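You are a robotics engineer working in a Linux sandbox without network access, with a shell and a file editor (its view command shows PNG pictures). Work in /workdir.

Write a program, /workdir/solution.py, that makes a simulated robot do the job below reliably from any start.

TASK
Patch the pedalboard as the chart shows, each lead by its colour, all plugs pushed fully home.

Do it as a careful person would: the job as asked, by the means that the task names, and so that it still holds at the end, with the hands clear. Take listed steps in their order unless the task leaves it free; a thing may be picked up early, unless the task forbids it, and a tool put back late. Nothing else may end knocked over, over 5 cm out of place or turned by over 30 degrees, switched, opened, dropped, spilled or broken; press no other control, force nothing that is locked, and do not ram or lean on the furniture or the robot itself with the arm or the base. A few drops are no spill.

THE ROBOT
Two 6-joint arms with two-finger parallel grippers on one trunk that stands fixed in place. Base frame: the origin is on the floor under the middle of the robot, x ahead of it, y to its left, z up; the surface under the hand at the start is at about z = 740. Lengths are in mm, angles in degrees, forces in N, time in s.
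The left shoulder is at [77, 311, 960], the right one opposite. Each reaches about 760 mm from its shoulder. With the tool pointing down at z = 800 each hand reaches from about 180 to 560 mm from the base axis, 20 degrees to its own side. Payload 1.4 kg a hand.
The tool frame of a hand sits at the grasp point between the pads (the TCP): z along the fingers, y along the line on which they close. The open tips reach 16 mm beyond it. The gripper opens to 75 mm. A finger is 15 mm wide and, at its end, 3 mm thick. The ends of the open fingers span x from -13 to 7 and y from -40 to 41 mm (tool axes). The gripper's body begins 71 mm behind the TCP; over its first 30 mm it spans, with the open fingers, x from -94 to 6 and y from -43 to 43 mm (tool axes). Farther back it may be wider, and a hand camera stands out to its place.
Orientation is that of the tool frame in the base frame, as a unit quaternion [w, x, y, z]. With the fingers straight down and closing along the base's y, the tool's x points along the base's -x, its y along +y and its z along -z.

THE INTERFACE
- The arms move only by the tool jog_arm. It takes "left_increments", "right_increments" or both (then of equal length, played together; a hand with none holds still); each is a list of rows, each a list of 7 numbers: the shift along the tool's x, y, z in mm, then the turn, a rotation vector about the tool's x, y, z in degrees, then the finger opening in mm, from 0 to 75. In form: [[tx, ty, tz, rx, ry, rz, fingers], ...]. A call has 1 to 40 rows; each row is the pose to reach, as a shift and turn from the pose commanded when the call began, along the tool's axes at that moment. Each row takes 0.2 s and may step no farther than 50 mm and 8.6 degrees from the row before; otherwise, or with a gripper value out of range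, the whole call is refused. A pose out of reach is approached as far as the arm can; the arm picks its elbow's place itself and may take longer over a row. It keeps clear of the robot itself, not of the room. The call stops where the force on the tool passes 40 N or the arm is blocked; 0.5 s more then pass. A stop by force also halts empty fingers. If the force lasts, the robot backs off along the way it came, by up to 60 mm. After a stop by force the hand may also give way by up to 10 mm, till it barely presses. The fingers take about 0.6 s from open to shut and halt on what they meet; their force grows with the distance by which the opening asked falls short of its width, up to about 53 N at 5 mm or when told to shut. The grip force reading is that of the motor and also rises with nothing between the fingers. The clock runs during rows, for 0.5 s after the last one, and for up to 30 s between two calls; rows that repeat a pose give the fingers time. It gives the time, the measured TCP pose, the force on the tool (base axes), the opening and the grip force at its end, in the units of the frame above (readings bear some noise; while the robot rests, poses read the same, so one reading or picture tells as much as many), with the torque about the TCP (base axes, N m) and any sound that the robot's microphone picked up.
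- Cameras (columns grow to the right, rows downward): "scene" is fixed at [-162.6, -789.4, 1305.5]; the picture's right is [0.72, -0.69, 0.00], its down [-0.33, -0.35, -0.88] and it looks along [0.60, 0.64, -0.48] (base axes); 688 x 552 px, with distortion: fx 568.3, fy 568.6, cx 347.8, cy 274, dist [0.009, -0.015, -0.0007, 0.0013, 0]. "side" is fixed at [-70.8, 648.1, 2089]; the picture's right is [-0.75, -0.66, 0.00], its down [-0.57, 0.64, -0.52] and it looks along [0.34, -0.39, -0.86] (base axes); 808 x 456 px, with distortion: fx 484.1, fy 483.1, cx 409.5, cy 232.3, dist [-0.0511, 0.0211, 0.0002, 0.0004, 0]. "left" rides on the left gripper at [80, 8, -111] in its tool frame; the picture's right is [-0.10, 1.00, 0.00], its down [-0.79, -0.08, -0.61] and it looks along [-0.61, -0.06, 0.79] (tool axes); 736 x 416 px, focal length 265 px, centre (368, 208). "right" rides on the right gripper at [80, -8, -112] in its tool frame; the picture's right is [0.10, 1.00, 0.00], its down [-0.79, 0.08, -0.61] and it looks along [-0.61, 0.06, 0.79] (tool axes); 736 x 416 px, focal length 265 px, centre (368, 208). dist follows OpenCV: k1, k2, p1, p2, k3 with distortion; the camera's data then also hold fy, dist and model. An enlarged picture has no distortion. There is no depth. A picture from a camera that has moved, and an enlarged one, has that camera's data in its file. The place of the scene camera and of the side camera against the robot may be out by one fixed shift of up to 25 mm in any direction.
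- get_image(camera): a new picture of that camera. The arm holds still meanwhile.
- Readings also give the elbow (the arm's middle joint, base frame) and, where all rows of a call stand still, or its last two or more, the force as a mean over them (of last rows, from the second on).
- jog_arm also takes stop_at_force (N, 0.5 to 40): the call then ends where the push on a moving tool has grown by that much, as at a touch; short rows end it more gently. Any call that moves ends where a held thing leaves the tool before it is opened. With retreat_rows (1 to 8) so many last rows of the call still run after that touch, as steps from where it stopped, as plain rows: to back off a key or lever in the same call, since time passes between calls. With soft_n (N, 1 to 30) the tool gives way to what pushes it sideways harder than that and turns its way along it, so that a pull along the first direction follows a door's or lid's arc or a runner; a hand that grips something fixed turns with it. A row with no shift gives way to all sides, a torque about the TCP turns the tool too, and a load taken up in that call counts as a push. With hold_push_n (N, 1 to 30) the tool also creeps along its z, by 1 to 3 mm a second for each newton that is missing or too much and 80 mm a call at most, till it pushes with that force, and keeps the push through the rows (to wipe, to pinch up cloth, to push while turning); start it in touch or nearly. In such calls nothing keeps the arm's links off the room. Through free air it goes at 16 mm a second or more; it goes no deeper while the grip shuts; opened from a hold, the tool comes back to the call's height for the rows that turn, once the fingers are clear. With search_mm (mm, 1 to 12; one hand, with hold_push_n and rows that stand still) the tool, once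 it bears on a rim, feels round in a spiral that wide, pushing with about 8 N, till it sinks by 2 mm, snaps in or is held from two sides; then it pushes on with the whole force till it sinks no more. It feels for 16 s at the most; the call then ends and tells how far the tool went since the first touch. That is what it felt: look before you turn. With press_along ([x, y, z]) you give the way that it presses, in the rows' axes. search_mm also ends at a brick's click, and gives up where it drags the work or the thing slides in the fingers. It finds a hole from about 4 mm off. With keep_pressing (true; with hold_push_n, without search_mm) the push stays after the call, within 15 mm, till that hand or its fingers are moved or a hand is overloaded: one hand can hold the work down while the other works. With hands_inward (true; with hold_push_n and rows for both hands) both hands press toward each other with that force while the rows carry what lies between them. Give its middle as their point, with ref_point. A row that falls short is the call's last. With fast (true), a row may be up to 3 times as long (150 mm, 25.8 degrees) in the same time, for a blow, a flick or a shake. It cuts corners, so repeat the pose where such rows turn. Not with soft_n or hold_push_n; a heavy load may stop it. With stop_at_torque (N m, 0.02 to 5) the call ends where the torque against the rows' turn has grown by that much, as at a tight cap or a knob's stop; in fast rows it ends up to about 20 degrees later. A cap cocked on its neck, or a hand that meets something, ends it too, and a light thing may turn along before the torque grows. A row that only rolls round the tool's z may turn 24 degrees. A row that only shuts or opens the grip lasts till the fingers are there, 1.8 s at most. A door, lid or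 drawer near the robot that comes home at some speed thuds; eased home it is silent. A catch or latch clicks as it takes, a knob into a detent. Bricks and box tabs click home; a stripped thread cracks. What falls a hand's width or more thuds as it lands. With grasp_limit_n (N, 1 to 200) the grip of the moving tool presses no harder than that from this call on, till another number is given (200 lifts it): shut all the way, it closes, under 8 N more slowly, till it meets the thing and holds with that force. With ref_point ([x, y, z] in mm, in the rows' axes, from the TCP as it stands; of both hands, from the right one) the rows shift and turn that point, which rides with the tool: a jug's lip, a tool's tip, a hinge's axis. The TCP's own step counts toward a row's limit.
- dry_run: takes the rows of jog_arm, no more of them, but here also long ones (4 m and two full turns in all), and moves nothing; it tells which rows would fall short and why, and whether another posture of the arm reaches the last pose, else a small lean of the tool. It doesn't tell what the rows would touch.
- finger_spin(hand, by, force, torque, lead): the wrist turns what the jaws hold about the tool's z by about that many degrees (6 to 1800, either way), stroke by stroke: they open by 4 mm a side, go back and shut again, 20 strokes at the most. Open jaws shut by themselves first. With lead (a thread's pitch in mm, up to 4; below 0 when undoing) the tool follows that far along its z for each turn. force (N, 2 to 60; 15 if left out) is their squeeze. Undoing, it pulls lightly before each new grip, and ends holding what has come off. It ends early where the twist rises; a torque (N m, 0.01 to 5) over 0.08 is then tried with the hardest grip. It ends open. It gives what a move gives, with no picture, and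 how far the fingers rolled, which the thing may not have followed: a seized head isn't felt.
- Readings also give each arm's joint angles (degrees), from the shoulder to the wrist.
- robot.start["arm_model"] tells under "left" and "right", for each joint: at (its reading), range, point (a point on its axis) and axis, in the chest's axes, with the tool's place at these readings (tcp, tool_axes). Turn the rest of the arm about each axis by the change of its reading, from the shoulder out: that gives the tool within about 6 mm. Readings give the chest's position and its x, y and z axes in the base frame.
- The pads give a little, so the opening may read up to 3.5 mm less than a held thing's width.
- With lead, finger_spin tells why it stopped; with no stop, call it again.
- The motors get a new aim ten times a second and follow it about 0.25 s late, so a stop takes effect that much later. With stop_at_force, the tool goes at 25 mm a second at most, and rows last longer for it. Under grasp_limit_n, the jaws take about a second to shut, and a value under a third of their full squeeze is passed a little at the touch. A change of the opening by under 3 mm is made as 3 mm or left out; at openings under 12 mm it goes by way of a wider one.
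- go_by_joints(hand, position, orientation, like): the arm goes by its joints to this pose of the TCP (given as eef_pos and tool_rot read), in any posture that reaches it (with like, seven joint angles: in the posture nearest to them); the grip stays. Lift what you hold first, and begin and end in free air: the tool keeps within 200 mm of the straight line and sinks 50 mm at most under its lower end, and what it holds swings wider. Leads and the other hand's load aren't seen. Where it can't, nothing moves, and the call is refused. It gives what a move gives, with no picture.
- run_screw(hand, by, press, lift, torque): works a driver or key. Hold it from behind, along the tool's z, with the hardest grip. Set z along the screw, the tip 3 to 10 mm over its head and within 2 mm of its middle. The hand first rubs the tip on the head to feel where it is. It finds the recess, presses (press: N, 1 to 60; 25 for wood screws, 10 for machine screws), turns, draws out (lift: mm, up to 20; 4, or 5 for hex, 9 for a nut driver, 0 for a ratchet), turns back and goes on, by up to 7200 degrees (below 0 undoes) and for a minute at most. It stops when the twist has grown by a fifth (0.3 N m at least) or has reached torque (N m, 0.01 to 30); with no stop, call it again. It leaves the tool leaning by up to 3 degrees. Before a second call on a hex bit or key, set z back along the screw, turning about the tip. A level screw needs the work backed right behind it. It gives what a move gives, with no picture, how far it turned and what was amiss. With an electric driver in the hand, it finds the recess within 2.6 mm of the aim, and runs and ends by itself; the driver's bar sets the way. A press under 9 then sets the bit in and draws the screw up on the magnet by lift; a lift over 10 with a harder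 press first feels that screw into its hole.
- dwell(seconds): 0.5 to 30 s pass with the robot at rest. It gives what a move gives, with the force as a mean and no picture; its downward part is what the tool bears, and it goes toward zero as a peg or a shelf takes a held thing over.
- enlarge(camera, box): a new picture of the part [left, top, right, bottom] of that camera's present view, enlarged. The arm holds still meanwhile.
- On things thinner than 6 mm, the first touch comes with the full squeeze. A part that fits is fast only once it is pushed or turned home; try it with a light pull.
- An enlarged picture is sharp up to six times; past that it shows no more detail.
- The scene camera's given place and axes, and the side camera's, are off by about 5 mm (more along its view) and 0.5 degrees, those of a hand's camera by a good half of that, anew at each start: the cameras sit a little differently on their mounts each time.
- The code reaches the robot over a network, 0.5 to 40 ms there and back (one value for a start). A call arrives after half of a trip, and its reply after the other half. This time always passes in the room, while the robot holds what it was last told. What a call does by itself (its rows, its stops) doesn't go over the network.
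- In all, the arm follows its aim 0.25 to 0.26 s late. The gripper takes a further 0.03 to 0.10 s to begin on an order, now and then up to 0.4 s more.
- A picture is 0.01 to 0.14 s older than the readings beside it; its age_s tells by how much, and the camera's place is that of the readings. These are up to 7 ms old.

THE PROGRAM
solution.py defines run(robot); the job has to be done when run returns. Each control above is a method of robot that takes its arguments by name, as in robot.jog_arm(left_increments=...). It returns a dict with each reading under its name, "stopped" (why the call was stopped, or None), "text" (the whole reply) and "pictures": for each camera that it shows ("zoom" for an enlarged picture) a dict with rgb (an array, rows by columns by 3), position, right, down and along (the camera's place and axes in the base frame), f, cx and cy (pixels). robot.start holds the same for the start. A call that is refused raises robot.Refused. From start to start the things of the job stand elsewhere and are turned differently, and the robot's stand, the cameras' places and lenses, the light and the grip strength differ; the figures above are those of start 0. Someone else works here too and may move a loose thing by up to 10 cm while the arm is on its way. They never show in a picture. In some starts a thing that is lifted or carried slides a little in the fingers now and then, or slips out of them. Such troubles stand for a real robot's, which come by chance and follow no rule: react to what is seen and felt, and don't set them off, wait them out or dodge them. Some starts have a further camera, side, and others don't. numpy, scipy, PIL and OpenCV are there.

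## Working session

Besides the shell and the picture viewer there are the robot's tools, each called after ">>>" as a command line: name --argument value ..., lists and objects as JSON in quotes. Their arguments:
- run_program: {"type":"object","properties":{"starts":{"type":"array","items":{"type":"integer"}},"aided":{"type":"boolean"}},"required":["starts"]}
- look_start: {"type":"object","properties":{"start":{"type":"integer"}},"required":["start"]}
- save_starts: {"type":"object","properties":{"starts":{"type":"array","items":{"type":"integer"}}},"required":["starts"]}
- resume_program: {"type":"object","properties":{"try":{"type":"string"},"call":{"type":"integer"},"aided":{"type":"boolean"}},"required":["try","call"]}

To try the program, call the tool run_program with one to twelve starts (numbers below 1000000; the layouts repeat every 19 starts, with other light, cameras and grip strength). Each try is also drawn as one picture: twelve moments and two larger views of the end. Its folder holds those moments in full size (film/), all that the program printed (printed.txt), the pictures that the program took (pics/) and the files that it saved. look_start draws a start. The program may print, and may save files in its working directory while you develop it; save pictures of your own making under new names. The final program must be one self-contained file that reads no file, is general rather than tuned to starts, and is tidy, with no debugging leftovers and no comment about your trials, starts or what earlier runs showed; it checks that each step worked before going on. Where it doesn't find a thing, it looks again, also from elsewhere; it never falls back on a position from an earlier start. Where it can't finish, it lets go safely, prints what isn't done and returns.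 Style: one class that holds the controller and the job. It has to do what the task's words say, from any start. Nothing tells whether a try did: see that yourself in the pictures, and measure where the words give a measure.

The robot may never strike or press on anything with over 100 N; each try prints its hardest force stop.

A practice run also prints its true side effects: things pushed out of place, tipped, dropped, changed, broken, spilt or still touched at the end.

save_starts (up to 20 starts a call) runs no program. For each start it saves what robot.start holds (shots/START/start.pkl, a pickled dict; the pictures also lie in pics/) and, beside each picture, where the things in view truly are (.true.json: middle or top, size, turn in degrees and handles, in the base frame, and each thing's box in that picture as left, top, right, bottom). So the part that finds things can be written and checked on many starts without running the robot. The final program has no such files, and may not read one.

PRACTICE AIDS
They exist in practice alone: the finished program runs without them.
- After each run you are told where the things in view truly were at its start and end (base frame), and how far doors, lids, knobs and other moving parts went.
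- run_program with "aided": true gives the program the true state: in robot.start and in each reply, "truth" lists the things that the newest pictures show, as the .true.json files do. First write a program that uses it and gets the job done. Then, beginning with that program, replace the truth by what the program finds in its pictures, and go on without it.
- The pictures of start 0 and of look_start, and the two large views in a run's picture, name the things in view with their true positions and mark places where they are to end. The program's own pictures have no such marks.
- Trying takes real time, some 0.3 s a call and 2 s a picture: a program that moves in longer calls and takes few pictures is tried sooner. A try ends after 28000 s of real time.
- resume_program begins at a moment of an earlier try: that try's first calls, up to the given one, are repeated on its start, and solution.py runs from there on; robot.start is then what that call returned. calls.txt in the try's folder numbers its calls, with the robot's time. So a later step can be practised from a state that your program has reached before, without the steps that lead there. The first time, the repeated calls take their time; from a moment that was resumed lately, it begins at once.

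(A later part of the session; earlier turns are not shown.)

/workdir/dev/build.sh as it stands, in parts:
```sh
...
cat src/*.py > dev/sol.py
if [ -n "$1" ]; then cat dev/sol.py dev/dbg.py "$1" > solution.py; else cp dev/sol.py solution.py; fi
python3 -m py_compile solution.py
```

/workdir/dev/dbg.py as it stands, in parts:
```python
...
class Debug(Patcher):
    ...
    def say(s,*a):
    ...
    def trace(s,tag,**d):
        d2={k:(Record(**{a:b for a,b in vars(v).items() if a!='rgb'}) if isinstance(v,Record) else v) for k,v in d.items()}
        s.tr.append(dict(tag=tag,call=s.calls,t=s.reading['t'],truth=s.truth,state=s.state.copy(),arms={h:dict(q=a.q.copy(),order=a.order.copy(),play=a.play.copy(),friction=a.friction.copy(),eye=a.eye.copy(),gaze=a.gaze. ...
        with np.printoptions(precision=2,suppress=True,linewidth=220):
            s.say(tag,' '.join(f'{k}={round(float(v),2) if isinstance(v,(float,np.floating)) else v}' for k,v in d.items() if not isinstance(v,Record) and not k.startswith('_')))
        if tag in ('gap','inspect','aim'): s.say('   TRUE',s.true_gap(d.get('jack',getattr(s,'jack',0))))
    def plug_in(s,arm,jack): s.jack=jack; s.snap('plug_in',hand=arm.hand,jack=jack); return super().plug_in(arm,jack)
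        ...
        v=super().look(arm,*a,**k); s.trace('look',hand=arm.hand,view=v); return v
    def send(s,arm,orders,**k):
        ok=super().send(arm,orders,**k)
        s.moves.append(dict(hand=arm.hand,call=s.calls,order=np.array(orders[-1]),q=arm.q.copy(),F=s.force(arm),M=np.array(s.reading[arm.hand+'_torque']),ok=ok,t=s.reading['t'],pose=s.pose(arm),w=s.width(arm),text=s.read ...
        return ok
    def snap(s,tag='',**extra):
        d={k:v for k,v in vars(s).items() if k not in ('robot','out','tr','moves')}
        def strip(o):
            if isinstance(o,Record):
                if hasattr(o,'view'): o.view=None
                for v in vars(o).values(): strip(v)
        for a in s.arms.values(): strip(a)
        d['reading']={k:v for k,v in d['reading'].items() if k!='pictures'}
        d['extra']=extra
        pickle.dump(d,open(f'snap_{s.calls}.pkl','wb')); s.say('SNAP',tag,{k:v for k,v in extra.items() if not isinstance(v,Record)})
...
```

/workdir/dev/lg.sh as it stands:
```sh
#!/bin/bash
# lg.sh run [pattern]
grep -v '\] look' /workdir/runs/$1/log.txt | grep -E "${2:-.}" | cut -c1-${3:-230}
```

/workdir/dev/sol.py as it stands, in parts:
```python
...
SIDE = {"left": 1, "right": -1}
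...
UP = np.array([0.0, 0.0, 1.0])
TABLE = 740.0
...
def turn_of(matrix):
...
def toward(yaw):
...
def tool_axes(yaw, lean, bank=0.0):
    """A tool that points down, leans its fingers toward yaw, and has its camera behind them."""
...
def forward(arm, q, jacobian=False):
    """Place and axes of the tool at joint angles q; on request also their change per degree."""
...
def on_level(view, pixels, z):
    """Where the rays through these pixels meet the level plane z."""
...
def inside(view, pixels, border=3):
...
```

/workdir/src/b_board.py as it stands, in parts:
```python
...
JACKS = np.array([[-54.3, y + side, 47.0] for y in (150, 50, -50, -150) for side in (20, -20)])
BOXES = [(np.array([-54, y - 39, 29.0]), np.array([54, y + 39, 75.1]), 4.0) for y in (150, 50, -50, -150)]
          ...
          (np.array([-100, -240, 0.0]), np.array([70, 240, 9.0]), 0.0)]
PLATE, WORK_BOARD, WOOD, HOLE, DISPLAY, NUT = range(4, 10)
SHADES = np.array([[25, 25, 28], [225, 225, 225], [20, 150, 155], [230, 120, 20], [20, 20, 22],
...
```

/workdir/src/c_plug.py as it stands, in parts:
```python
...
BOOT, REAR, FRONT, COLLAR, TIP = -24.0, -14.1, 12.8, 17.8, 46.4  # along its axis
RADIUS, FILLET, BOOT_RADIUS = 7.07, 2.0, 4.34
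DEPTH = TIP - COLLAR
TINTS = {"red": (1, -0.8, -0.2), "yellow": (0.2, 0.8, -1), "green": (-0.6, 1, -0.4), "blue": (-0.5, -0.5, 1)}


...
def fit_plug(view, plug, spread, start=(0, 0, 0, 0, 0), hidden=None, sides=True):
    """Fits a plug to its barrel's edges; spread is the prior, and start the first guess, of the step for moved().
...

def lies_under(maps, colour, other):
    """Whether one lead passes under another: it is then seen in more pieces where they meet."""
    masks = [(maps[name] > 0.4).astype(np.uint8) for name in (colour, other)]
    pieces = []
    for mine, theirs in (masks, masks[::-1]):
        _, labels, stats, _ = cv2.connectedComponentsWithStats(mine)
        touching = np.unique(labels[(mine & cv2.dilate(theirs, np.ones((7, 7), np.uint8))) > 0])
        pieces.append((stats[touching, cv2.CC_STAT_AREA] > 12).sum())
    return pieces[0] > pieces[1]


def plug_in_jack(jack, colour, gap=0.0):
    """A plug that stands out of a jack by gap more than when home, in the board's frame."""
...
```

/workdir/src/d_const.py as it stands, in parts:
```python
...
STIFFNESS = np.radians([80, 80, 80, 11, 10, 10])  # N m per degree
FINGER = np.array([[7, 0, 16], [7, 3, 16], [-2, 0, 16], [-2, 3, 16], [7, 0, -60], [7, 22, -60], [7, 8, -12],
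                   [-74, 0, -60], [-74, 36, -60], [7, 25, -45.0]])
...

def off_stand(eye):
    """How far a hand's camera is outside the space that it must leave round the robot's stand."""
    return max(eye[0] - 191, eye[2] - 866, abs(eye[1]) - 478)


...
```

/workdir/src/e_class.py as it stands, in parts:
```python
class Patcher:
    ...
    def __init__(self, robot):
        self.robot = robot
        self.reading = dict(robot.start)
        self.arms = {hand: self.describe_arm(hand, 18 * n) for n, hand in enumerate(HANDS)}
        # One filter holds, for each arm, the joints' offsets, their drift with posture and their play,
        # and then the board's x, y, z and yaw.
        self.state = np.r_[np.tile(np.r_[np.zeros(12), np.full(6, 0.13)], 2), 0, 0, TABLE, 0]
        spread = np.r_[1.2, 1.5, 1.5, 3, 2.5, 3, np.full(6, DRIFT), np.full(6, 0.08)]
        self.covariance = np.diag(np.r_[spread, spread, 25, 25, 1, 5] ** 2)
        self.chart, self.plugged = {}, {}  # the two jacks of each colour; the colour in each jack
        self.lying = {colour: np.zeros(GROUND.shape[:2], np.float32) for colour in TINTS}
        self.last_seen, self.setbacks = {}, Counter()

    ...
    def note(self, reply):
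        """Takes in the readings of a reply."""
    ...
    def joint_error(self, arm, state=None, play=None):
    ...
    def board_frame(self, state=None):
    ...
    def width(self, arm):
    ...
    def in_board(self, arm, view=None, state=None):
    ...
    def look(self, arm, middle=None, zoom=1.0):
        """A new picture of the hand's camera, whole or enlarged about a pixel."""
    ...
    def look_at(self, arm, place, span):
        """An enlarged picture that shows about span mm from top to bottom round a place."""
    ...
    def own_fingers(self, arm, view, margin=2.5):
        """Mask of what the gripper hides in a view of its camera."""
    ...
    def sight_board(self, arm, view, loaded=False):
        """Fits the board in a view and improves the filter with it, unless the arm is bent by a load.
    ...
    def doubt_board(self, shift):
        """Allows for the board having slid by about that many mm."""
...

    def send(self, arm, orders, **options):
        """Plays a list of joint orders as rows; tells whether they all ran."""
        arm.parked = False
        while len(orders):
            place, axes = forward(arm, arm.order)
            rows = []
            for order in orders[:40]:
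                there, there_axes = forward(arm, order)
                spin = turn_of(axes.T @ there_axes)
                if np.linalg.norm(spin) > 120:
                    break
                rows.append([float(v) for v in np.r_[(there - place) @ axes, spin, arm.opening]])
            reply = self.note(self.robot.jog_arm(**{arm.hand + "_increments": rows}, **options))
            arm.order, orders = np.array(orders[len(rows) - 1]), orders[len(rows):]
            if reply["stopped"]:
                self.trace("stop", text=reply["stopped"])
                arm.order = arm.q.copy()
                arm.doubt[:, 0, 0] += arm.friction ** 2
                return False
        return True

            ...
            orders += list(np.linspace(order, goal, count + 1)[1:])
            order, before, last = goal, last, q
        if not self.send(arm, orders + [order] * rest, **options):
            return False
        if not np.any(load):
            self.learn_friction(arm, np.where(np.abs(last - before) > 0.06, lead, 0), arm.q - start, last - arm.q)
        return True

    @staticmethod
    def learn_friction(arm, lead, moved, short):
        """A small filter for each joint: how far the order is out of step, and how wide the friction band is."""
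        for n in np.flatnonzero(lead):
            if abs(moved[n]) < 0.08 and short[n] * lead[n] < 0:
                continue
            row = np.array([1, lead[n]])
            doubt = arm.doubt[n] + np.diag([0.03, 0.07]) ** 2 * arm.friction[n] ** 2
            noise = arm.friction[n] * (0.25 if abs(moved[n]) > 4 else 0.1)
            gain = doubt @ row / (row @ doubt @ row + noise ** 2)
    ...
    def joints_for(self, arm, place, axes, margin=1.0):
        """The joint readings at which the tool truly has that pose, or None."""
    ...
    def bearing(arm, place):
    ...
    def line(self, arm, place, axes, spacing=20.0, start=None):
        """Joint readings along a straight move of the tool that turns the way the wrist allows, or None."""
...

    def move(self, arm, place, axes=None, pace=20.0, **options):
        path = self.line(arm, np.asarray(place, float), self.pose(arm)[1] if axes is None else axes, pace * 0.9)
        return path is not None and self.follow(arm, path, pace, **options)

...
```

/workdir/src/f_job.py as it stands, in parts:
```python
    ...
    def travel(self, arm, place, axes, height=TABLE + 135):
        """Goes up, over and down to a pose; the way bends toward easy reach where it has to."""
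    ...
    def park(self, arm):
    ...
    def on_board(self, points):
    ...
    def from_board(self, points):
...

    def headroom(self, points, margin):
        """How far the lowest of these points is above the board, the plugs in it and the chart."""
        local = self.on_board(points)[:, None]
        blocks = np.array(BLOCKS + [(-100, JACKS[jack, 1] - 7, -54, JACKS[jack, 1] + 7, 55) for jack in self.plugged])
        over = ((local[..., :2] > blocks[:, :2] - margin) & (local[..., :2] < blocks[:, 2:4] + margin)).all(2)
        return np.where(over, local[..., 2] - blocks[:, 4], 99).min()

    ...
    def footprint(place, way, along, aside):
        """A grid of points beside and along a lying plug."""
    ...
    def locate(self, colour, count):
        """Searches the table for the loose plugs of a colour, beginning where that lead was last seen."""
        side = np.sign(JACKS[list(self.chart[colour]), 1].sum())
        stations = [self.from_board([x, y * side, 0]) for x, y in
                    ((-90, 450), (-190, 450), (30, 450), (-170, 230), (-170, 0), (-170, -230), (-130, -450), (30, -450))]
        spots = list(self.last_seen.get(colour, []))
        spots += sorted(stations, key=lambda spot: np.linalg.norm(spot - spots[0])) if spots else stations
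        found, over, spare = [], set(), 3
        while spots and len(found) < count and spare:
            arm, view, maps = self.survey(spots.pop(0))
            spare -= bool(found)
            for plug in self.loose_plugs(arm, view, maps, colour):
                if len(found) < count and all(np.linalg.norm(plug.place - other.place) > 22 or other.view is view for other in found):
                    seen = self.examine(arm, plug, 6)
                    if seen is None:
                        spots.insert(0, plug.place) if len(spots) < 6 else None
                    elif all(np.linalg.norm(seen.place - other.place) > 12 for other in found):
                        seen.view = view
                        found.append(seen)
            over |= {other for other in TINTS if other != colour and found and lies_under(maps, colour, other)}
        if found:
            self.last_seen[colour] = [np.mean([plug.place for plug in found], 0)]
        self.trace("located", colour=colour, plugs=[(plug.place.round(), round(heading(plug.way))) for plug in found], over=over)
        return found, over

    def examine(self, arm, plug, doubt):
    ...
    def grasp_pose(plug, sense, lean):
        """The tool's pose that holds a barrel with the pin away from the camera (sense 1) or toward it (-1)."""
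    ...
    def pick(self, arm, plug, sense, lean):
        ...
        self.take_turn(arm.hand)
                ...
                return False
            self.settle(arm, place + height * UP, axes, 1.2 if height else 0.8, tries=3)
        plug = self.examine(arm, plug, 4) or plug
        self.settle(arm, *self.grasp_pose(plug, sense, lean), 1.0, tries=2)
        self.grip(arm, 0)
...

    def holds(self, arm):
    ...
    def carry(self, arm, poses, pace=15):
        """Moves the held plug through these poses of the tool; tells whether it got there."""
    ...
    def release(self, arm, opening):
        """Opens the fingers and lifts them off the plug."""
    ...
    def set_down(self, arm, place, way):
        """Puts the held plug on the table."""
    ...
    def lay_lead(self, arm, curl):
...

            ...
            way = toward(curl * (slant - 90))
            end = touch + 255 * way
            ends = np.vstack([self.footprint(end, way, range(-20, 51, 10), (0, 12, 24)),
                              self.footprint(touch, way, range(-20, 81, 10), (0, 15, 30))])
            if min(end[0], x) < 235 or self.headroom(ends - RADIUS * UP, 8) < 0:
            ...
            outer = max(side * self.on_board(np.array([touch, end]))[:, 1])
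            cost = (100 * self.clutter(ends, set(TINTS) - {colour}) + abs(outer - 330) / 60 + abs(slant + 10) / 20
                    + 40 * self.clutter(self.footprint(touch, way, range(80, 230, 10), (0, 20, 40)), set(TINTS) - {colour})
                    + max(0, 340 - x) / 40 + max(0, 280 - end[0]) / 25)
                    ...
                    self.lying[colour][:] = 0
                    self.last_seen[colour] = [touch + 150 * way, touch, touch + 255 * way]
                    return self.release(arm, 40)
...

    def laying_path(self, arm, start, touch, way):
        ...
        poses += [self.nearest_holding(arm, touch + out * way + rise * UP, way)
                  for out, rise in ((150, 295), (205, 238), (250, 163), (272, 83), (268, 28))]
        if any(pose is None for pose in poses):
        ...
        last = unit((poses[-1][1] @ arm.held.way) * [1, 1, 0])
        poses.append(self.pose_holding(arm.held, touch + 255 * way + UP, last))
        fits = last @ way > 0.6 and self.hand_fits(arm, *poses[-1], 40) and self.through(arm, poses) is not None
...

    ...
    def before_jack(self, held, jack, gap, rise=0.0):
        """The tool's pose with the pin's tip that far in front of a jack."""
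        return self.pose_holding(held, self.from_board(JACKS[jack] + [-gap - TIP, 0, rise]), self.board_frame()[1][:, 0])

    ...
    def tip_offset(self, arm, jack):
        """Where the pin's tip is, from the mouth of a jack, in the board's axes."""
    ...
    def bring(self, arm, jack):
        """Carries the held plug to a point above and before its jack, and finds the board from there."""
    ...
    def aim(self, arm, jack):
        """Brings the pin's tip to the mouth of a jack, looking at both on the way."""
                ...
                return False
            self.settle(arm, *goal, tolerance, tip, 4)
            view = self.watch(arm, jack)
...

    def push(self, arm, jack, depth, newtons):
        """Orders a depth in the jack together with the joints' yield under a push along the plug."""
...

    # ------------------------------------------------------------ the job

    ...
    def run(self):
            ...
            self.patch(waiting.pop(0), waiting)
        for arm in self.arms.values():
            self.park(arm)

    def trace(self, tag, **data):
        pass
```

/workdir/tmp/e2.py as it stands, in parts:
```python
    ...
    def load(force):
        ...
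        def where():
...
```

View /workdir/tmp/m.jpg

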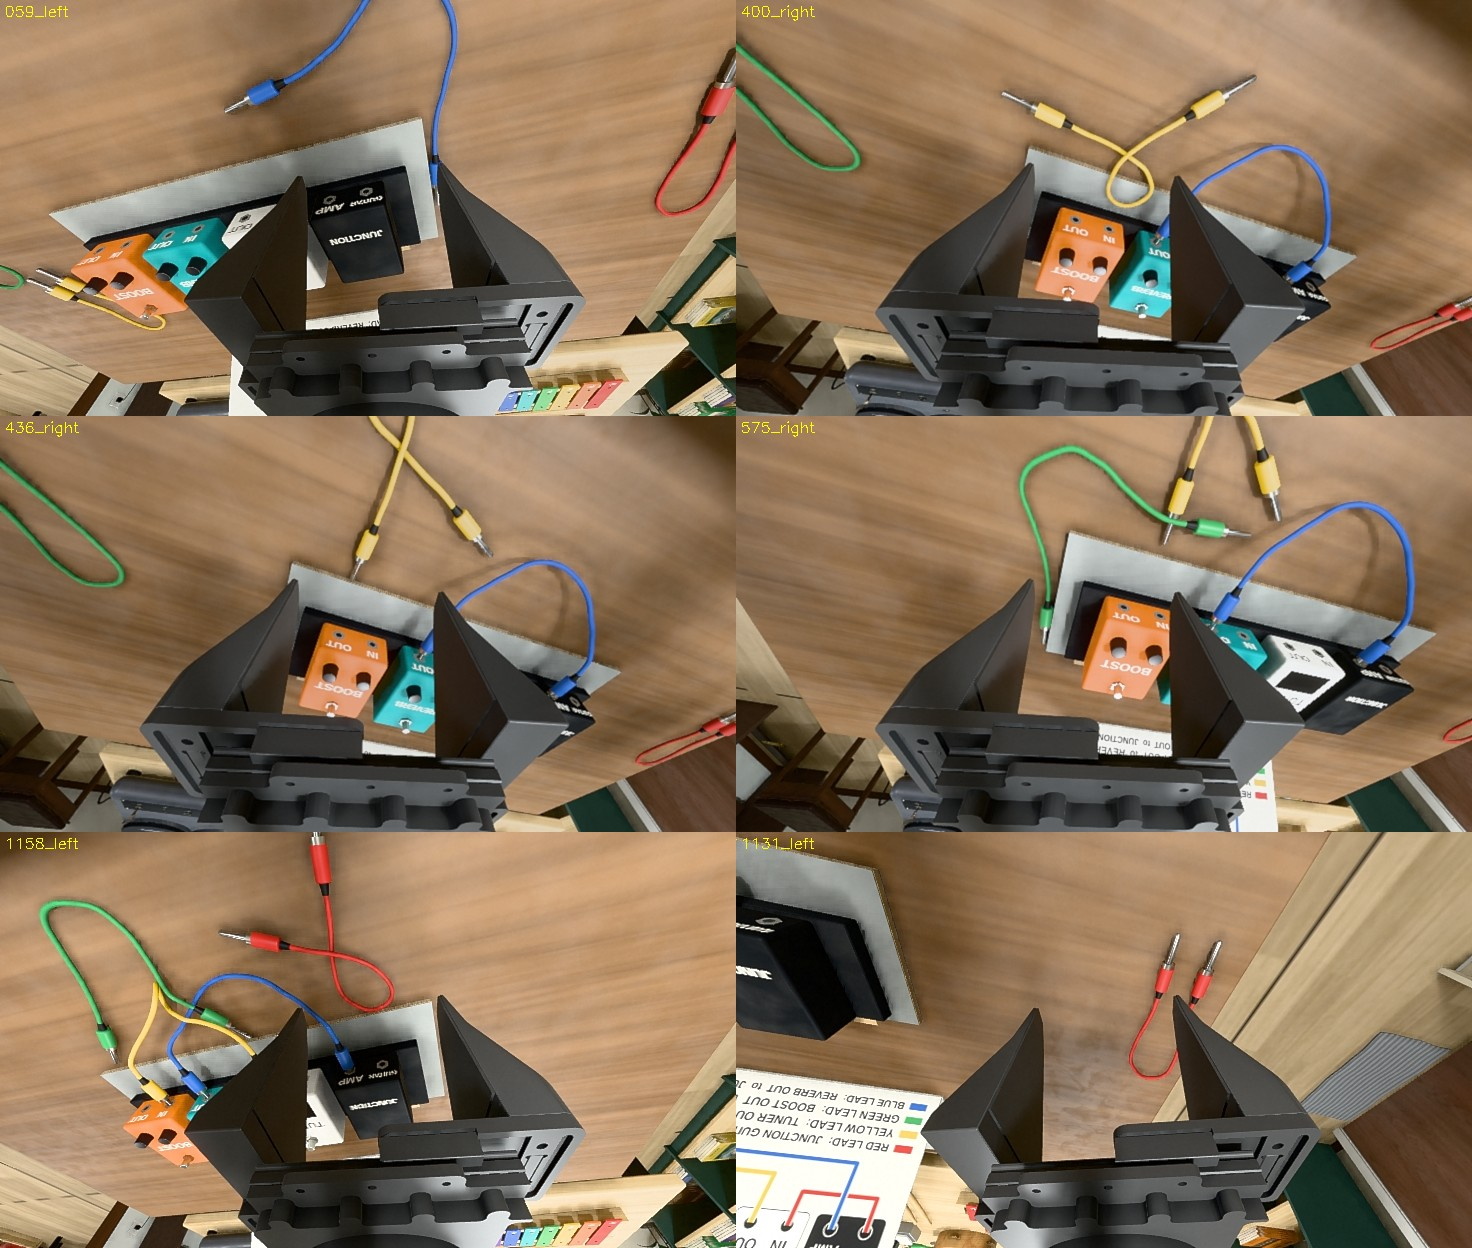

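```bash
cd /workdir; python3 - <<'E'
p='src/e_class.py'; s=open(p).read()
a=s.index("    def send(self, arm, orders"); b=s.index("    @staticmethod\n    def learn_friction")
s=s[:a]+'''    def send(self, *tracks):
        """Plays, for each arm, a list of joint orders as rows; tells whether they all ran."""
        done, self.heard = 0, ""
        while done < len(tracks[0][1]):
            calls = [rows_for(arm, orders[done:done + 40]) for arm, orders in tracks]
            count = min(len(rows) for rows in calls)
            reply = self.note(self.robot.jog_arm(**{arm.hand + "_increments": rows[:count] for (arm, _), rows in zip(tracks, calls)}))
            self.heard += "".join(line for line in reply["text"].splitlines() if line.startswith("heard"))
            done += count
            for arm, orders in tracks:
                arm.parked, arm.order = False, np.array(arm.q if reply["stopped"] else orders[done - 1])
                arm.doubt[:, 0, 0] += bool(reply["stopped"]) * arm.friction ** 2
            if reply["stopped"]:
                self.trace("stop", text=reply["stopped"])
                return False
        return True

    def sweep(self, *tracks, pace=45.0):
        """Like send, with as many rows between the orders as the pace needs."""
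        keys = [[arm.order] + list(orders) for arm, orders in tracks]
        counts = np.max([[row_count(arm, a, b, pace) for a, b in zip(orders, orders[1:])]
                         for (arm, _), orders in zip(tracks, keys)], 0)
        return self.send(*((arm, np.vstack([np.linspace(a, b, count + 1)[1:] for a, b, count in zip(orders, orders[1:], counts)]))
                           for (arm, _), orders in zip(tracks, keys)))

    def follow(self, arm, path, pace=25.0):
        """Moves through joint readings; each order leads by the joint's friction, which is learnt on the way."""
        start, orders = arm.q.copy(), []
        lead, last = np.clip((arm.order - arm.q) / arm.friction, -1, 1), arm.q
        for q in path:
            lead = np.where(np.abs(q - last) > 0.06, np.sign(q - last), 0.7 * lead)
            orders.append(q + lead * arm.friction)
            before, last = last, q
        if not self.sweep((arm, orders), pace=pace):
            return False
        self.learn_friction(arm, np.where(np.abs(last - before) > 0.06, lead, 0), arm.q - start, last - arm.q)
        return True

'''+s[b:]
a=s.index("    def move(self, arm")
s=s[:a]+'''    def move(self, arm, place, axes=None, pace=20.0):
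        path = self.line(arm, np.asarray(place, float), self.pose(arm)[1] if axes is None else axes, pace * 0.9)
        return path is not None and self.follow(arm, path, pace)

    def settle(self, arm, place, axes, tolerance, loose, point=np.zeros(3), tries=4):
        """Corrects the pose until a point of the tool is within tolerance of its goal, or three times that along loose.

        The last small steps are left to the wrist, whose joints stick less than the arm's.
        """
        goal, weight = place + axes @ point, np.diag([1, 1, 1, 0.4, 0.4, 0.4])
        weight[:3, :3] -= 0.67 * np.outer(loose, loose)
        for attempt in range(tries + 1):
            here, here_axes, jac = forward(arm, arm.q + self.joint_error(arm), True)
            miss = weight @ np.r_[goal - here - here_axes @ point, turn_of(axes @ here_axes.T)]
            if attempt == tries or (np.linalg.norm(miss[:3]) < tolerance and np.linalg.norm(miss[3:]) < 0.7):
                break
            jac[:3] += np.radians(np.cross(jac[3:].T, here_axes @ point)).T
            jac, cost = weight @ jac, np.array([1, 3, 3, 0.1, 0.1, 0.1])
            step = np.linalg.solve(jac.T @ jac + np.diag(cost), jac.T @ miss)
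            cost[:3] += 1e4 * (np.abs(step[:3]) < 0.17)
            if not self.follow(arm, [arm.q + np.linalg.solve(jac.T @ jac + np.diag(cost), jac.T @ miss)], pace=12):
                break
        self.trace("settle", tries=attempt, miss=miss)

    def pressing(self, arm, point, force, advance=np.zeros(3)):
        """The order under which a point of the tool, moved on by advance, presses with a force against the joints' yield."""
        q = arm.q + self.joint_error(arm)
        return arm.q + np.linalg.solve(forward(arm, q, True)[2], np.r_[advance, 0, 0, 0]) + yield_of(arm, q, point, force)

    @staticmethod
    def shaken(arm, order, *sizes):
        """Orders that circle round one order, so that the joints' friction leaves no side load."""
        return [order] + [order + size * arm.friction * signs for size in sizes for signs in SHAKE] + [order]

    def grip(self, arm, opening):
        if opening != arm.opening:
            arm.opening = float(opening)
            self.send((arm, [arm.order] * 3))
'''
s=s.replace("self.last_seen, self.setbacks = {}, Counter()","self.last_seen, self.setbacks, self.heard = {}, Counter(), \"\"")
open(p,'w').write(s)

p='src/d_const.py'; s=open(p).read()
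s=s.replace('''FINGER = np''','''SHAKE = np.array([[1, 1, -1, 1, 1, 1], [-1, 1, 1, -1, 1, -1], [-1, -1, 1, -1, -1, -1], [1, -1, -1, 1, -1, 1]])
FINGERTIPS = np.array([3.0, 0, 16])
FINGER = np''',1)
s=s.replace('''def off_stand''','''def rows_for(arm, orders):
    """Rows of one call that take the tool from the arm's present order through as many of these as they can."""
    place, axes = forward(arm, arm.order)
    rows = []
    for order in orders:
        there, there_axes = forward(arm, order)
        spin = turn_of(axes.T @ there_axes)
        if np.linalg.norm(spin) > 120:
            break
        rows.append([float(v) for v in np.r_[(there - place) @ axes, spin, arm.opening]])
    return rows


def row_count(arm, start, stop, pace):
    (a, a_axes), (b, b_axes) = forward(arm, start), forward(arm, stop)
    return int(max(np.linalg.norm(b - a) / pace, np.linalg.norm(turn_of(a_axes.T @ b_axes)) / min(7.5, pace / 2))) + 1


def yield_of(arm, q, point, force):
    """The angles by which the joints give way when a point of the tool presses with a force."""
    _, axes, jac = forward(arm, q, True)
    return (np.degrees(jac[:3]).T @ force + jac[3:].T @ np.cross(axes @ point, force)) / 1000 / STIFFNESS


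def off_stand''',1)
open(p,'w').write(s)

p='src/f_job.py'; s=open(p).read()
s=s.replace("self.settle(arm, place + height * UP, axes, 1.2 if height else 0.8, tries=3)","self.settle(arm, place + height * UP, axes, 1.2 if height else 0.8, plug.way)")
s=s.replace("self.settle(arm, *self.grasp_pose(plug, sense, lean), 1.0, tries=2)","self.settle(arm, *self.grasp_pose(plug, sense, lean), 1.0, plug.way, tries=2)")
s=s.replace("self.settle(arm, *goal, tolerance, tip, 4)","self.settle(arm, *goal, tolerance, self.inward(), tip)")
s=s.replace('''    def headroom(self''','''    def inward(self):
        """The way into the jacks."""
        return toward(self.state[-1])

    def headroom(self''')
s=s.replace("rise]), self.board_frame()[1][:, 0])","rise]), self.inward())")
a=s.index("    def push(self, arm, jack"); b=s.index("    # ------------------------------------------------------------ the job")
s=s[:a]+'''    def push(self, arm, newtons):
        """Presses the held plug lightly along the jacks, wherever it has got to."""
        order = self.pressing(arm, arm.held.place, newtons * self.inward(), 1.5 * self.inward() * np.sign(newtons))
        return self.sweep((arm, self.shaken(arm, order, 1.2, 0.7)))

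    def insert(self, arm, jack):
        """Slides the aimed plug in as far as the jack's catch; tells whether it is well inside."""
        for depth in (-1, 2, 6):
            goal = self.joints_for(arm, *self.before_jack(arm.held, jack, -depth), -2.0)
            if goal is None or not self.follow(arm, [goal], 8):
                return False
            self.trace("enter", off=self.tip_offset(arm, jack), jack=jack)
            if self.tip_offset(arm, jack)[0] < depth - 3.5:
                break
        for newtons in (3, 5, 7, 8, 9, 10, 11, 11):
            self.push(arm, newtons)
            depth = self.tip_offset(arm, jack)[0] - FLEX * newtons
            self.trace("push", n=newtons, depth=depth, off=self.tip_offset(arm, jack))
            if not 3 < depth < DEPTH - CATCH - 3.5:
                break
        self.push(arm, 0)
        return self.tip_offset(arm, jack)[0] > 7 and np.linalg.norm(self.tip_offset(arm, jack)[1:]) < 5

    def plug_in(self, arm, jack):
        """Takes the held plug to a jack and slides it in, or else puts it back."""
        colour = arm.held.colour
        self.lying[colour][:] = 0
        self.last_seen[colour] = [self.from_board([-170, JACKS[sum(self.chart[colour]) - jack, 1] * 2 - JACKS[jack, 1], 0]),
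                                  arm.held.origin.place]
        if self.bring(arm, jack):
            for _ in range(4):
                if not self.aim(arm, jack):
                    break
                if self.insert(arm, jack):
                    self.release(arm, 27)
                    self.plugged[jack] = colour
                    self.doubt_board(2)
                    return self.inspect(arm, jack) is not None
                self.carry(arm, [self.before_jack(arm.held, jack, 10)], 6)
        self.set_down(arm, arm.held.origin.place, arm.held.origin.way)
        return False

    def inspect(self, arm, jack):
        """Looks at a jack from above it; returns how far its plug stands out, or None where there is none."""
        colour, self.gaps[jack] = self.plugged[jack], None
        self.sight_board(arm, self.look(arm))
        view = self.look_at(arm, self.from_board(JACKS[jack] - [20, 0, 0]), 110)
        hidden = self.own_fingers(arm, view, 0.5)
        view = self.sight_board(arm, view) or self.in_board(arm, view)
        fit = max((fit_plug(view, plug_in_jack(jack, colour, gap), [4, 1, 0.5, 2, 2], hidden=hidden) for gap in (0, 4, 8, 11, 14, 18, 22)),
                  key=lambda fit: fit.share)
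        self.trace("inspect", jack=jack, gap=JACKS[jack, 0] - COLLAR - fit.place[0], share=fit.share, place=fit.place - JACKS[jack], way=fit.way, view=view, plug=fit)
        if fit.share > 0.3:
            self.gaps[jack] = JACKS[jack, 0] - COLLAR - fit.place[0]
        return self.gaps[jack]

    # ------------------------------------------------------------ pushing home

    def can_press(self, arm, pose, point, force):
        """Whether the arm reaches a pose from above, and its joints have the room to press with a force there."""
        q = self.joints_for(arm, *pose, 2)
        if q is None or self.joints_for(arm, pose[0] + 45 * UP, pose[1], 2) is None:
            return False
        order = q + yield_of(arm, q, point, force)
        return min((order - arm.limits[:, 0]).min(), (arm.limits[:, 1] - order).min(), order[2] - 15) > 3

    def holding_pose(self, arm, jack):
        """A pose with the shut fingertips on a bare part of a pedal, beside a jack on this arm's side; or None."""
        spots = sorted((y for y in BARE_SPOTS if SIDE[arm.hand] * (y - JACKS[jack, 1]) > 135), key=lambda y: SIDE[arm.hand] * y)
        for y, lean in product(spots, (0, 10, 20, 30, 40)):
            spot = self.from_board([8, y, BOXES[0][1][2]])
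            axes = tool_axes(self.bearing(arm, spot), lean)
            if self.can_press(arm, (spot - axes @ FINGERTIPS, axes), FINGERTIPS, -HOLD_FORCE * UP):
                return spot - axes @ FINGERTIPS, axes
        return None

    def hold_board(self, arm, jack):
        """Sets the fingertips on a pedal, ready to keep the board from sliding."""
        pose = self.holding_pose(arm, jack)
        if pose is None or not self.travel(arm, pose[0] + 45 * UP, pose[1]):
            return False
        self.grip(arm, 0)
        self.sight_board(arm, self.look(arm))
        pose = self.holding_pose(arm, jack) or pose
        if not (self.move(arm, pose[0] + 22 * UP, pose[1], 12) and self.move(arm, pose[0] + UP, pose[1], 6)):
            return False
        return self.sweep((arm, self.shaken(arm, self.pressing(arm, FINGERTIPS, -5 * UP, -2 * UP), 1.0)), pace=15)

    def pushing_pose(self, arm, jack, gap):
        """The plug in a jack and a pose in which the arm can hold it and push hard; the pose may be None."""
        plug = plug_in_jack(jack, self.plugged[jack], gap)
        plug.place, plug.way = self.from_board(plug.place), self.inward()
        for lean in (40, 34, 46, 28, 22):
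            axes = tool_axes(self.state[-1], lean)
            pose = plug.place - 3 * plug.way - axes @ [0, 0, 8], axes
            if self.can_press(arm, pose, np.array([0, 0, 8]), 26 * plug.way):
                return plug, pose
        return plug, None

    def push_home(self, jack):
        """Takes a plug that is not home yet and pushes it past the catch, while the other hand holds the board."""
        arm, helper = sorted(self.arms.values(), key=lambda arm: -SIDE[arm.hand] * JACKS[jack, 1])
        pose = self.pushing_pose(arm, jack, CATCH)[1]
        if pose is None or not self.hold_board(helper, jack):
            return
        self.grip(arm, 27)
        if self.travel(arm, pose[0] + 45 * UP, pose[1]) and (self.inspect(arm, jack) or 0) > HOME:
            plug, pose = self.pushing_pose(arm, jack, self.gaps[jack])
            if pose is not None and self.move(arm, pose[0] + 16 * UP, pose[1], 10):
                self.settle(arm, pose[0] + 16 * UP, pose[1], 1.2, plug.way)
                self.sight_board(arm, self.look(arm))
                plug, pose = self.pushing_pose(arm, jack, self.gaps[jack])
                self.move(arm, *pose, 6)
                self.settle(arm, *pose, 0.8, plug.way)
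                self.grip(arm, 0)
                place, axes = self.pose(arm)
                arm.held = Record(colour=plug.colour, place=(plug.place - place) @ axes * [1, 0, 1], way=plug.way @ axes, sense=1)
                if self.holds(arm):
                    self.shove(arm, helper, jack)
                self.release(arm, 27)
                self.doubt_board(3)
                self.inspect(arm, jack)
        self.sweep((helper, self.shaken(helper, helper.q, 1.0)))
        self.move(helper, self.pose(helper)[0] + 45 * UP, pace=12)

    def shove(self, arm, helper, jack):
        """Gives ever firmer pushes, eased off each time, until the plug snaps in or the board gives way."""
        way, start = self.inward(), self.tip_offset(arm, jack)[0]
        self.push(arm, 7)
        for newtons in (20, 22, 24, 26, 28):
            light, firm = (self.pressing(arm, arm.held.place, force * way, way) for force in (8, newtons))
            rest, down, back = (self.pressing(helper, FINGERTIPS, force)
                                for force in (-6 * UP, -HOLD_FORCE * UP, -HOLD_FORCE * UP - 7 * way))
            push = self.shaken(arm, firm, 1.0)
            ran = self.sweep((arm, [light] + push + [light, light]), (helper, [down] + [back] * len(push) + [down, rest]))
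            self.trace("shove", n=newtons, heard=self.heard, off=self.tip_offset(arm, jack), jack=jack, helper=self.on_board(self.pose(helper)[0]), text=[l for l in self.reading["text"].splitlines() if not l.startswith(("left_", "right_", "chest", "t:", "left joints", "right joints"))])
            if not ran or "snap" in self.heard or self.tip_offset(arm, jack)[0] - start > self.gaps[jack] + 3:
                break
        self.push(arm, 0)

'''+s[b:]
s=s.replace('''for out, rise in ((150, 295), (205, 238), (250, 163), (272, 83), (268, 28))]''','''for out, rise in ((190, 300), (270, 235), (325, 160), (355, 83), (355, 28))]''')
s=s.replace("touch + 255 * way + UP, last","touch + 340 * way + UP, last").replace("end = touch + 255 * way","end = touch + 340 * way")
s=s.replace("self.footprint(touch, way, range(-20, 81, 10), (0, 15, 30))","self.footprint(touch, way, range(0, 131, 10), (0, 15, 30))")
s=s.replace("self.footprint(touch, way, range(80, 230, 10), (0, 20, 40))","self.footprint(touch, way, range(130, 320, 10), (0, 20, 40))")
s=s.replace("abs(outer - 330) / 60","abs(outer - 360) / 60").replace("[touch + 150 * way, touch, touch + 255 * way]","[touch + 210 * way, touch + 60 * way, touch + 340 * way]")
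s=s.replace('''            over |= {other for other in TINTS if other != colour and found and lies_under(maps, colour, other)}
''','''            if found:
                ground = on_level(view, np.moveaxis(np.indices(view.rgb.shape[:2])[::-1], 0, -1), TABLE)
                near = np.linalg.norm(ground - found[0].place, axis=-1) < 200
                over |= {other for other in TINTS if other != colour and lies_under(maps[colour] * near, maps[other] * near)}
''')
a=s.index("        for arm in self.arms.values():\n            self.park(arm)\n\n    def trace")
s=s[:a]+'''        for group in ((0, 1, 2, 3), (7, 6, 5, 4)):
            for arm in self.arms.values():
                self.park(arm)
            for jack in group:
                if jack in self.plugged:
                    self.push_home(jack)
'''+s[a:]
open(p,'w').write(s)

p='src/c_plug.py'; s=open(p).read()
s=s.replace("def lies_under(maps, colour, other):","def lies_under(lead, other):").replace('''    masks = [(maps[name] > 0.4).astype(np.uint8) for name in (colour, other)]''','''    masks = [(colour > 0.4).astype(np.uint8) for colour in (lead, other)]''')
s=s.replace("DEPTH = TIP - COLLAR\n","DEPTH = TIP - COLLAR\nCATCH, HOME = 11.0, 3.0  # how far a plug stands out at the jack's catch, and at the most when it counts as home\n")
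open(p,'w').write(s)
p='src/d_const.py'; s=open(p).read()
s=s.replace("SHAKE = ","FLEX = 0.4  # mm per N by which the tool bends back unseen by the readings\nHOLD_FORCE = 32.0\nSHAKE = ",1)
open(p,'w').write(s)
p='src/b_board.py'; s=open(p).read()
s=s.replace("PLATE, WORK_BOARD,","BARE_SPOTS = [y + side for y in (150, 50, -50, -150) for side in (20, -20)]  # y of places between knobs and switch\nPLATE, WORK_BOARD,",1)
open(p,'w').write(s)
p='src/e_class.py'; s=open(p).read()
s=s.replace("self.chart, self.plugged = {}, {}  # the two jacks of each colour; the colour in each jack","# The two jacks of each colour, the colour in each jack, and how far each plug was seen to stand out.\n        self.chart, self.plugged, self.gaps = {}, {}, {}")
open(p,'w').write(s)

p='dev/dbg.py'; s=open(p).read()
a=s.index("    def send(s,arm"); b=s.index("    def snap")
s=s[:a]+'''    def send(s,*tracks):
        ok=super().send(*tracks)
        for arm,orders in tracks:
            s.moves.append(dict(hand=arm.hand,call=s.calls,order=np.array(orders[-1]),q=arm.q.copy(),F=s.force(arm),M=np.array(s.reading[arm.hand+'_torque']),ok=ok,t=s.reading['t'],pose=s.pose(arm),w=s.width(arm),text=s.reading['text']))
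        odd=[l for l in s.reading['text'].split('\\n') if not l.startswith(('left_','right_','chest','t:','left joints','right joints','stops so','stopped in'))]
        if odd: s.say('NOTE',odd)
        return ok
    def push_home(s,jack): s.jack=jack; s.snap('push_home',jack=jack); return super().push_home(jack)
    def locate(s,colour,count): s.snap('locate',colour=colour); return super().locate(colour,count)
'''+s[b:]
s=s.replace("if tag in ('gap','inspect','aim')","if tag in ('inspect','aim')")
open(p,'w').write(s)
E
dev/build.sh tmp/full.py
```

```text
(no output)
```

>>> run_program --starts '[14]' --aided true

```text
start 14: the program ran to its end; ended at 1132 s after 786 calls; force stops 0; side effects: none; picture: runs/024_start14/film.png
truly, at the start (base frame, mm): red pedal lead middle [547.0, 594.0, 743.0]; red patch plug middle [437.0, 606.0, 747.0], turned -85.0 degrees; red patch plug middle [440.0, 564.0, 747.0], turned -85.0 degrees; yellow pedal lead middle [653.0, -281.0, 743.0]; yellow patch plug middle [544.0, -305.0, 747.0], turned -67.0 degrees; yellow patch plug middle [561.0, -343.0, 747.0], turned -67.0 degrees; green pedal lead middle [492.0, -426.0, 743.0]; green patch plug middle [394.0, -479.0, 747.0], turned -50.0 degrees; green patch plug middle [421.0, -512.0, 747.0], turned -51.0 degrees; blue pedal lead middle [536.0, 495.0, 743.0]; blue patch plug middle [425.0, 500.0, 747.0], turned -81.0 degrees; blue patch plug middle [431.0, 458.0, 747.0], turned -81.0 degrees; pedalboard middle [517.0, 47.0, 789.0], turned -88.0 degrees; patching work board middle [502.0, 47.0, 751.0], turned -88.0 degrees
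truly, at the end (base frame, mm): red pedal lead middle [340.0, 160.0, 765.0]; red patch plug middle [446.0, 115.0, 787.0], turned 92.0 degrees; red patch plug middle [442.0, 214.0, 787.0], turned 92.0 degrees; yellow pedal lead middle [338.0, -131.0, 746.0]; yellow patch plug middle [471.0, -216.0, 748.0], turned 54.0 degrees; yellow patch plug middle [316.0, 24.0, 747.0], turned -174.0 degrees; green pedal lead middle [354.0, -55.0, 777.0]; green patch plug middle [462.0, 15.0, 787.0], turned -88.0 degrees; green patch plug middle [454.0, -125.0, 786.0], turned -88.0 degrees; blue pedal lead middle [356.0, 73.0, 764.0]; blue patch plug middle [453.0, -25.0, 787.0], turned 92.0 degrees; blue patch plug middle [444.0, 174.0, 787.0], turned 93.0 degrees
```

```bash
cd /workdir; dev/lg.sh 024_start14 'lay |located|plan |stage|inspect|no way|stop|NOTE|enter|push|shove' 200 | sed 's/array//g; s/F=.*sense/sense/; s/ place=\[-.*//; s/ jack=.$//' | head -150
```

```text
[27] located colour=blue plugs=[(([430., 464., 748.]), -171), (([425., 505., 748.]), -171)] over=set()
[42] lay touch=[390.   412.   747.07] way=-105.0 cost=0.34
[51] located colour=blue plugs=[(([293., 115., 749.]), -150), (([385., 257., 746.]), 84)] over=set()
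[51] plan hand=left colour=blue lean=14
[81] located colour=blue plugs=[(([311., 121., 751.]), -132), (([291., 122., 750.]), -118)] over=set()
[81] plan hand=left colour=blue lean=24
[120] enter off=[-0.76  0.45 -0.11]
[121] enter off=[ 0.1   0.2  -1.23]
[122] enter off=[ 1.72  0.43 -1.6 ]
[123] push n=3 depth=5.43 off=[6.63 0.46 1.21]
[124] push n=5 depth=9.77 off=[11.77  1.41  1.63]
[125] push n=7 depth=10.64 off=[13.44  1.91  1.98]
[126] push n=8 depth=13.13 off=[16.33  1.8   3.12]
[127] push n=9 depth=16.91 off=[20.51  1.97  3.42]
[132] inspect jack=1 gap=12.1 share=0.79
[136] located colour=blue plugs=[(([283.,  61., 747.]), -73)] over=set()
[136] plan hand=left colour=blue lean=24
[161] enter off=[-1.64  0.97  0.12]
[162] enter off=[ 0.39  2.33 -0.94]
[163] enter off=[5.85 0.39 0.22]
[164] push n=3 depth=9.37 off=[10.57  1.62  0.97]
[165] push n=5 depth=10.74 off=[12.74  2.37  1.51]
[166] push n=7 depth=11.48 off=[14.28  2.79  1.68]
[167] push n=8 depth=17.05 off=[20.25  2.94  2.29]
[172] inspect jack=5 gap=12.54 share=0.76
[182] located colour=yellow plugs=[(([ 565., -339.,  748.]), -156), (([ 554., -302.,  747.]), -156)] over=set()
[197] lay touch=[ 415.   -308.21  747.07] way=105.0 cost=0.34
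[211] located colour=yellow plugs=[(([ 459., -205.,  748.]), -34)] over=set()
[215] located colour=green plugs=[(([ 431., -501.,  748.]), -140), (([ 405., -470.,  747.]), -140)] over=set()
[231] lay touch=[ 365.   -398.21  747.07] way=90.0 cost=2.93
[240] located colour=green plugs=[(([ 403., -255.,  746.]), -125), (([356., -72., 747.]), 161)] over=set()
[254] lay touch=[ 440.   -428.21  747.07] way=105.0 cost=3.5
[263] located colour=green plugs=[(([ 471., -277.,  748.]), -3), (([ 353., -108.,  746.]), 80)] over=set()
[263] plan hand=right colour=green lean=24
[291] enter off=[-0.3   0.32  0.72]
[292] enter off=[ 1.81  0.6  -0.05]
[293] enter off=[ 5.27 -0.36  0.28]
[294] push n=3 depth=9.45 off=[10.65 -1.51  0.76]
[295] push n=5 depth=10.88 off=[12.88 -1.84  0.96]
[296] push n=7 depth=11.75 off=[14.55 -2.25  1.27]
[297] push n=8 depth=17.03 off=[20.23 -2.4   1.63]
[302] inspect jack=4 gap=13.01 share=0.79
[306] located colour=green plugs=[(([ 385., -191.,  745.]), -61)] over=set()
[306] plan hand=right colour=green lean=24
[335] located colour=green plugs=[(([ 379., -188.,  748.]), -67)] over=set()
[335] plan hand=right colour=green lean=30
[362] located colour=green plugs=[(([ 374., -190.,  747.]), -68)] over=set()
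[362] plan hand=right colour=green lean=18
[386] located colour=green plugs=[(([ 375., -186.,  748.]), -66)] over=set()
[386] plan hand=right colour=green lean=37
[411] located colour=green plugs=[(([ 375., -184.,  748.]), -65)] over=set()
[411] plan hand=left colour=green lean=30
[445] located colour=green plugs=[(([ 376., -185.,  750.]), -66)] over=set()
[445] plan hand=left colour=green lean=37
[475] located colour=green plugs=[(([ 377., -182.,  752.]), -63)] over=set()
[475] plan hand=right colour=green lean=24
[505] enter off=[-1.55  1.1  -0.27]
[506] enter off=[2.89 0.89 0.21]
[507] enter off=[ 4.92 -0.67 -0.33]
[508] push n=3 depth=7.32 off=[ 8.52 -0.8   0.75]
[509] push n=5 depth=10.3 off=[12.3  -1.05  1.04]
[510] push n=7 depth=11.5 off=[14.3  -1.57  1.29]
[511] push n=8 depth=15.4 off=[18.6  -1.35  1.92]
[516] inspect jack=7 gap=14.53 share=0.67
[522] located colour=red plugs=[(([440., 567., 747.]), -176), (([436., 608., 749.]), -174)] over=set()
[536] lay touch=[440.   441.29 747.07] way=-105.0 cost=1.3
[550] located colour=red plugs=[(([445., 323., 746.]), 26), (([362., 109., 749.]), -71)] over=set()
[550] plan hand=left colour=red lean=24
[576] enter off=[-0.15  1.56  0.8 ]
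[577] enter off=[ 0.84  1.44 -1.06]
[578] enter off=[ 1.38  0.88 -1.09]
[579] push n=3 depth=3.56 off=[4.76 1.3  1.41]
[580] push n=5 depth=9.67 off=[11.67  1.69  2.24]
[581] push n=7 depth=10.78 off=[13.58  2.3   2.51]
[582] push n=8 depth=15.91 off=[19.11  2.44  3.48]
[587] inspect jack=2 gap=12.41 share=0.74
[591] located colour=red plugs=[(([427., 313., 747.]), 37)] over=set()
[591] plan hand=left colour=red lean=24
[615] enter off=[0.72 1.2  0.86]
[616] enter off=[ 0.04 -0.24 -0.74]
[617] enter off=[ 1.04  1.04 -1.12]
[618] push n=3 depth=3.27 off=[4.47 0.82 1.36]
[619] push n=5 depth=7.72 off=[9.72 0.67 2.75]
[620] push n=7 depth=9.15 off=[11.95  1.37  3.16]
[621] push n=8 depth=9.73 off=[12.93  1.34  3.39]
[622] push n=9 depth=9.99 off=[13.59  1.67  3.56]
[623] push n=10 depth=15.41 off=[19.41  1.8   3.95]
[628] inspect jack=0 gap=12.38 share=0.81
[630] SNAP push_home {'jack': 0}
[639] inspect jack=0 gap=17.94 share=0.87
[647] stop text=stopped in row 7 (right hand): the arm was blocked (hand on something outside); the commanded pose is now the measured one
[647] shove n=20 heard= off=[12.13  1.6   0.59] jack=0 helper=[-2.97 23.48 89.27] text=['stops so far: 1', 'stopped in row 7 (right hand): the arm was blocked (hand on something outside); the commande
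[652] inspect jack=0 gap=12.73 share=0.84
[654] SNAP push_home {'jack': 1}
[662] inspect jack=1 gap=10.66 share=0.77
[669] stop text=stopped in row 6 (right hand): the arm was blocked (hand on something outside); the commanded pose is now the measured one
[669] shove n=20 heard= off=[19.22  0.89  0.57] jack=1 helper=[ -2.31 -32.09  88.94] text=['stops so far: 2', 'stopped in row 6 (right hand): the arm was blocked (hand on something outside); the comma
[674] inspect jack=1 gap=11.85 share=0.76
[676] SNAP push_home {'jack': 2}
[684] inspect jack=2 gap=9.73 share=0.51
[695] stop text=stopped in row 7 (right hand): the arm was blocked (hand on something outside); the commanded pose is now the measured one
[695] shove n=20 heard= off=[20.07  1.17  0.22] jack=2 helper=[  5.41 -70.23  90.49] text=['stops so far: 3', 'stopped in row 7 (right hand): the arm was blocked (hand on something outside); the comma
[700] inspect jack=2 gap=12.7 share=0.84
[704] SNAP push_home {'jack': 7}
[714] inspect jack=7 gap=15.82 share=0.64
[727] stop text=stopped in row 7 (left hand): the arm was blocked (hand on something outside); the commanded pose is now the measured one
[727] shove n=20 heard= off=[14.6  -1.58  0.01] jack=7 helper=[  4.94 -28.74  91.18] text=['stops so far: 4', 'stopped in row 7 (left hand): the arm was blocked (hand on something outside); the comman
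[732] inspect jack=7 gap=12.76 share=0.69
[734] SNAP push_home {'jack': 5}
[742] inspect jack=5 gap=12.55 share=0.6
[750] stop text=stopped in row 10 (left hand): the arm was blocked (hand on something outside); the commanded pose is now the measured one
[750] shove n=20 heard= off=[20.2  -1.19  1.22] jack=5 helper=[10.77 67.22 90.83] text=['stops so far: 5', 'stopped in row 10 (left hand): the arm was blocked (hand on something outside); the commande
[755] inspect jack=5 gap=10.66 share=0.71
[757] SNAP push_home {'jack': 4}
[765] inspect jack=4 gap=6.25 share=0.44
[776] shove n=20 heard= off=[26.93 -0.23  0.4 ] jack=4 helper=[  9.42 126.78  90.66] text=['stops so far: 5']
[777] NOTE ['heard: snap']
[777] shove n=22 heard=heard: snap off=[36.97 -0.58  1.17] jack=4 helper=[  9.36 126.88  90.51] text=['heard: snap', 'stops so far: 5']
[782] inspect jack=4 gap=0.5 share=0.71
```

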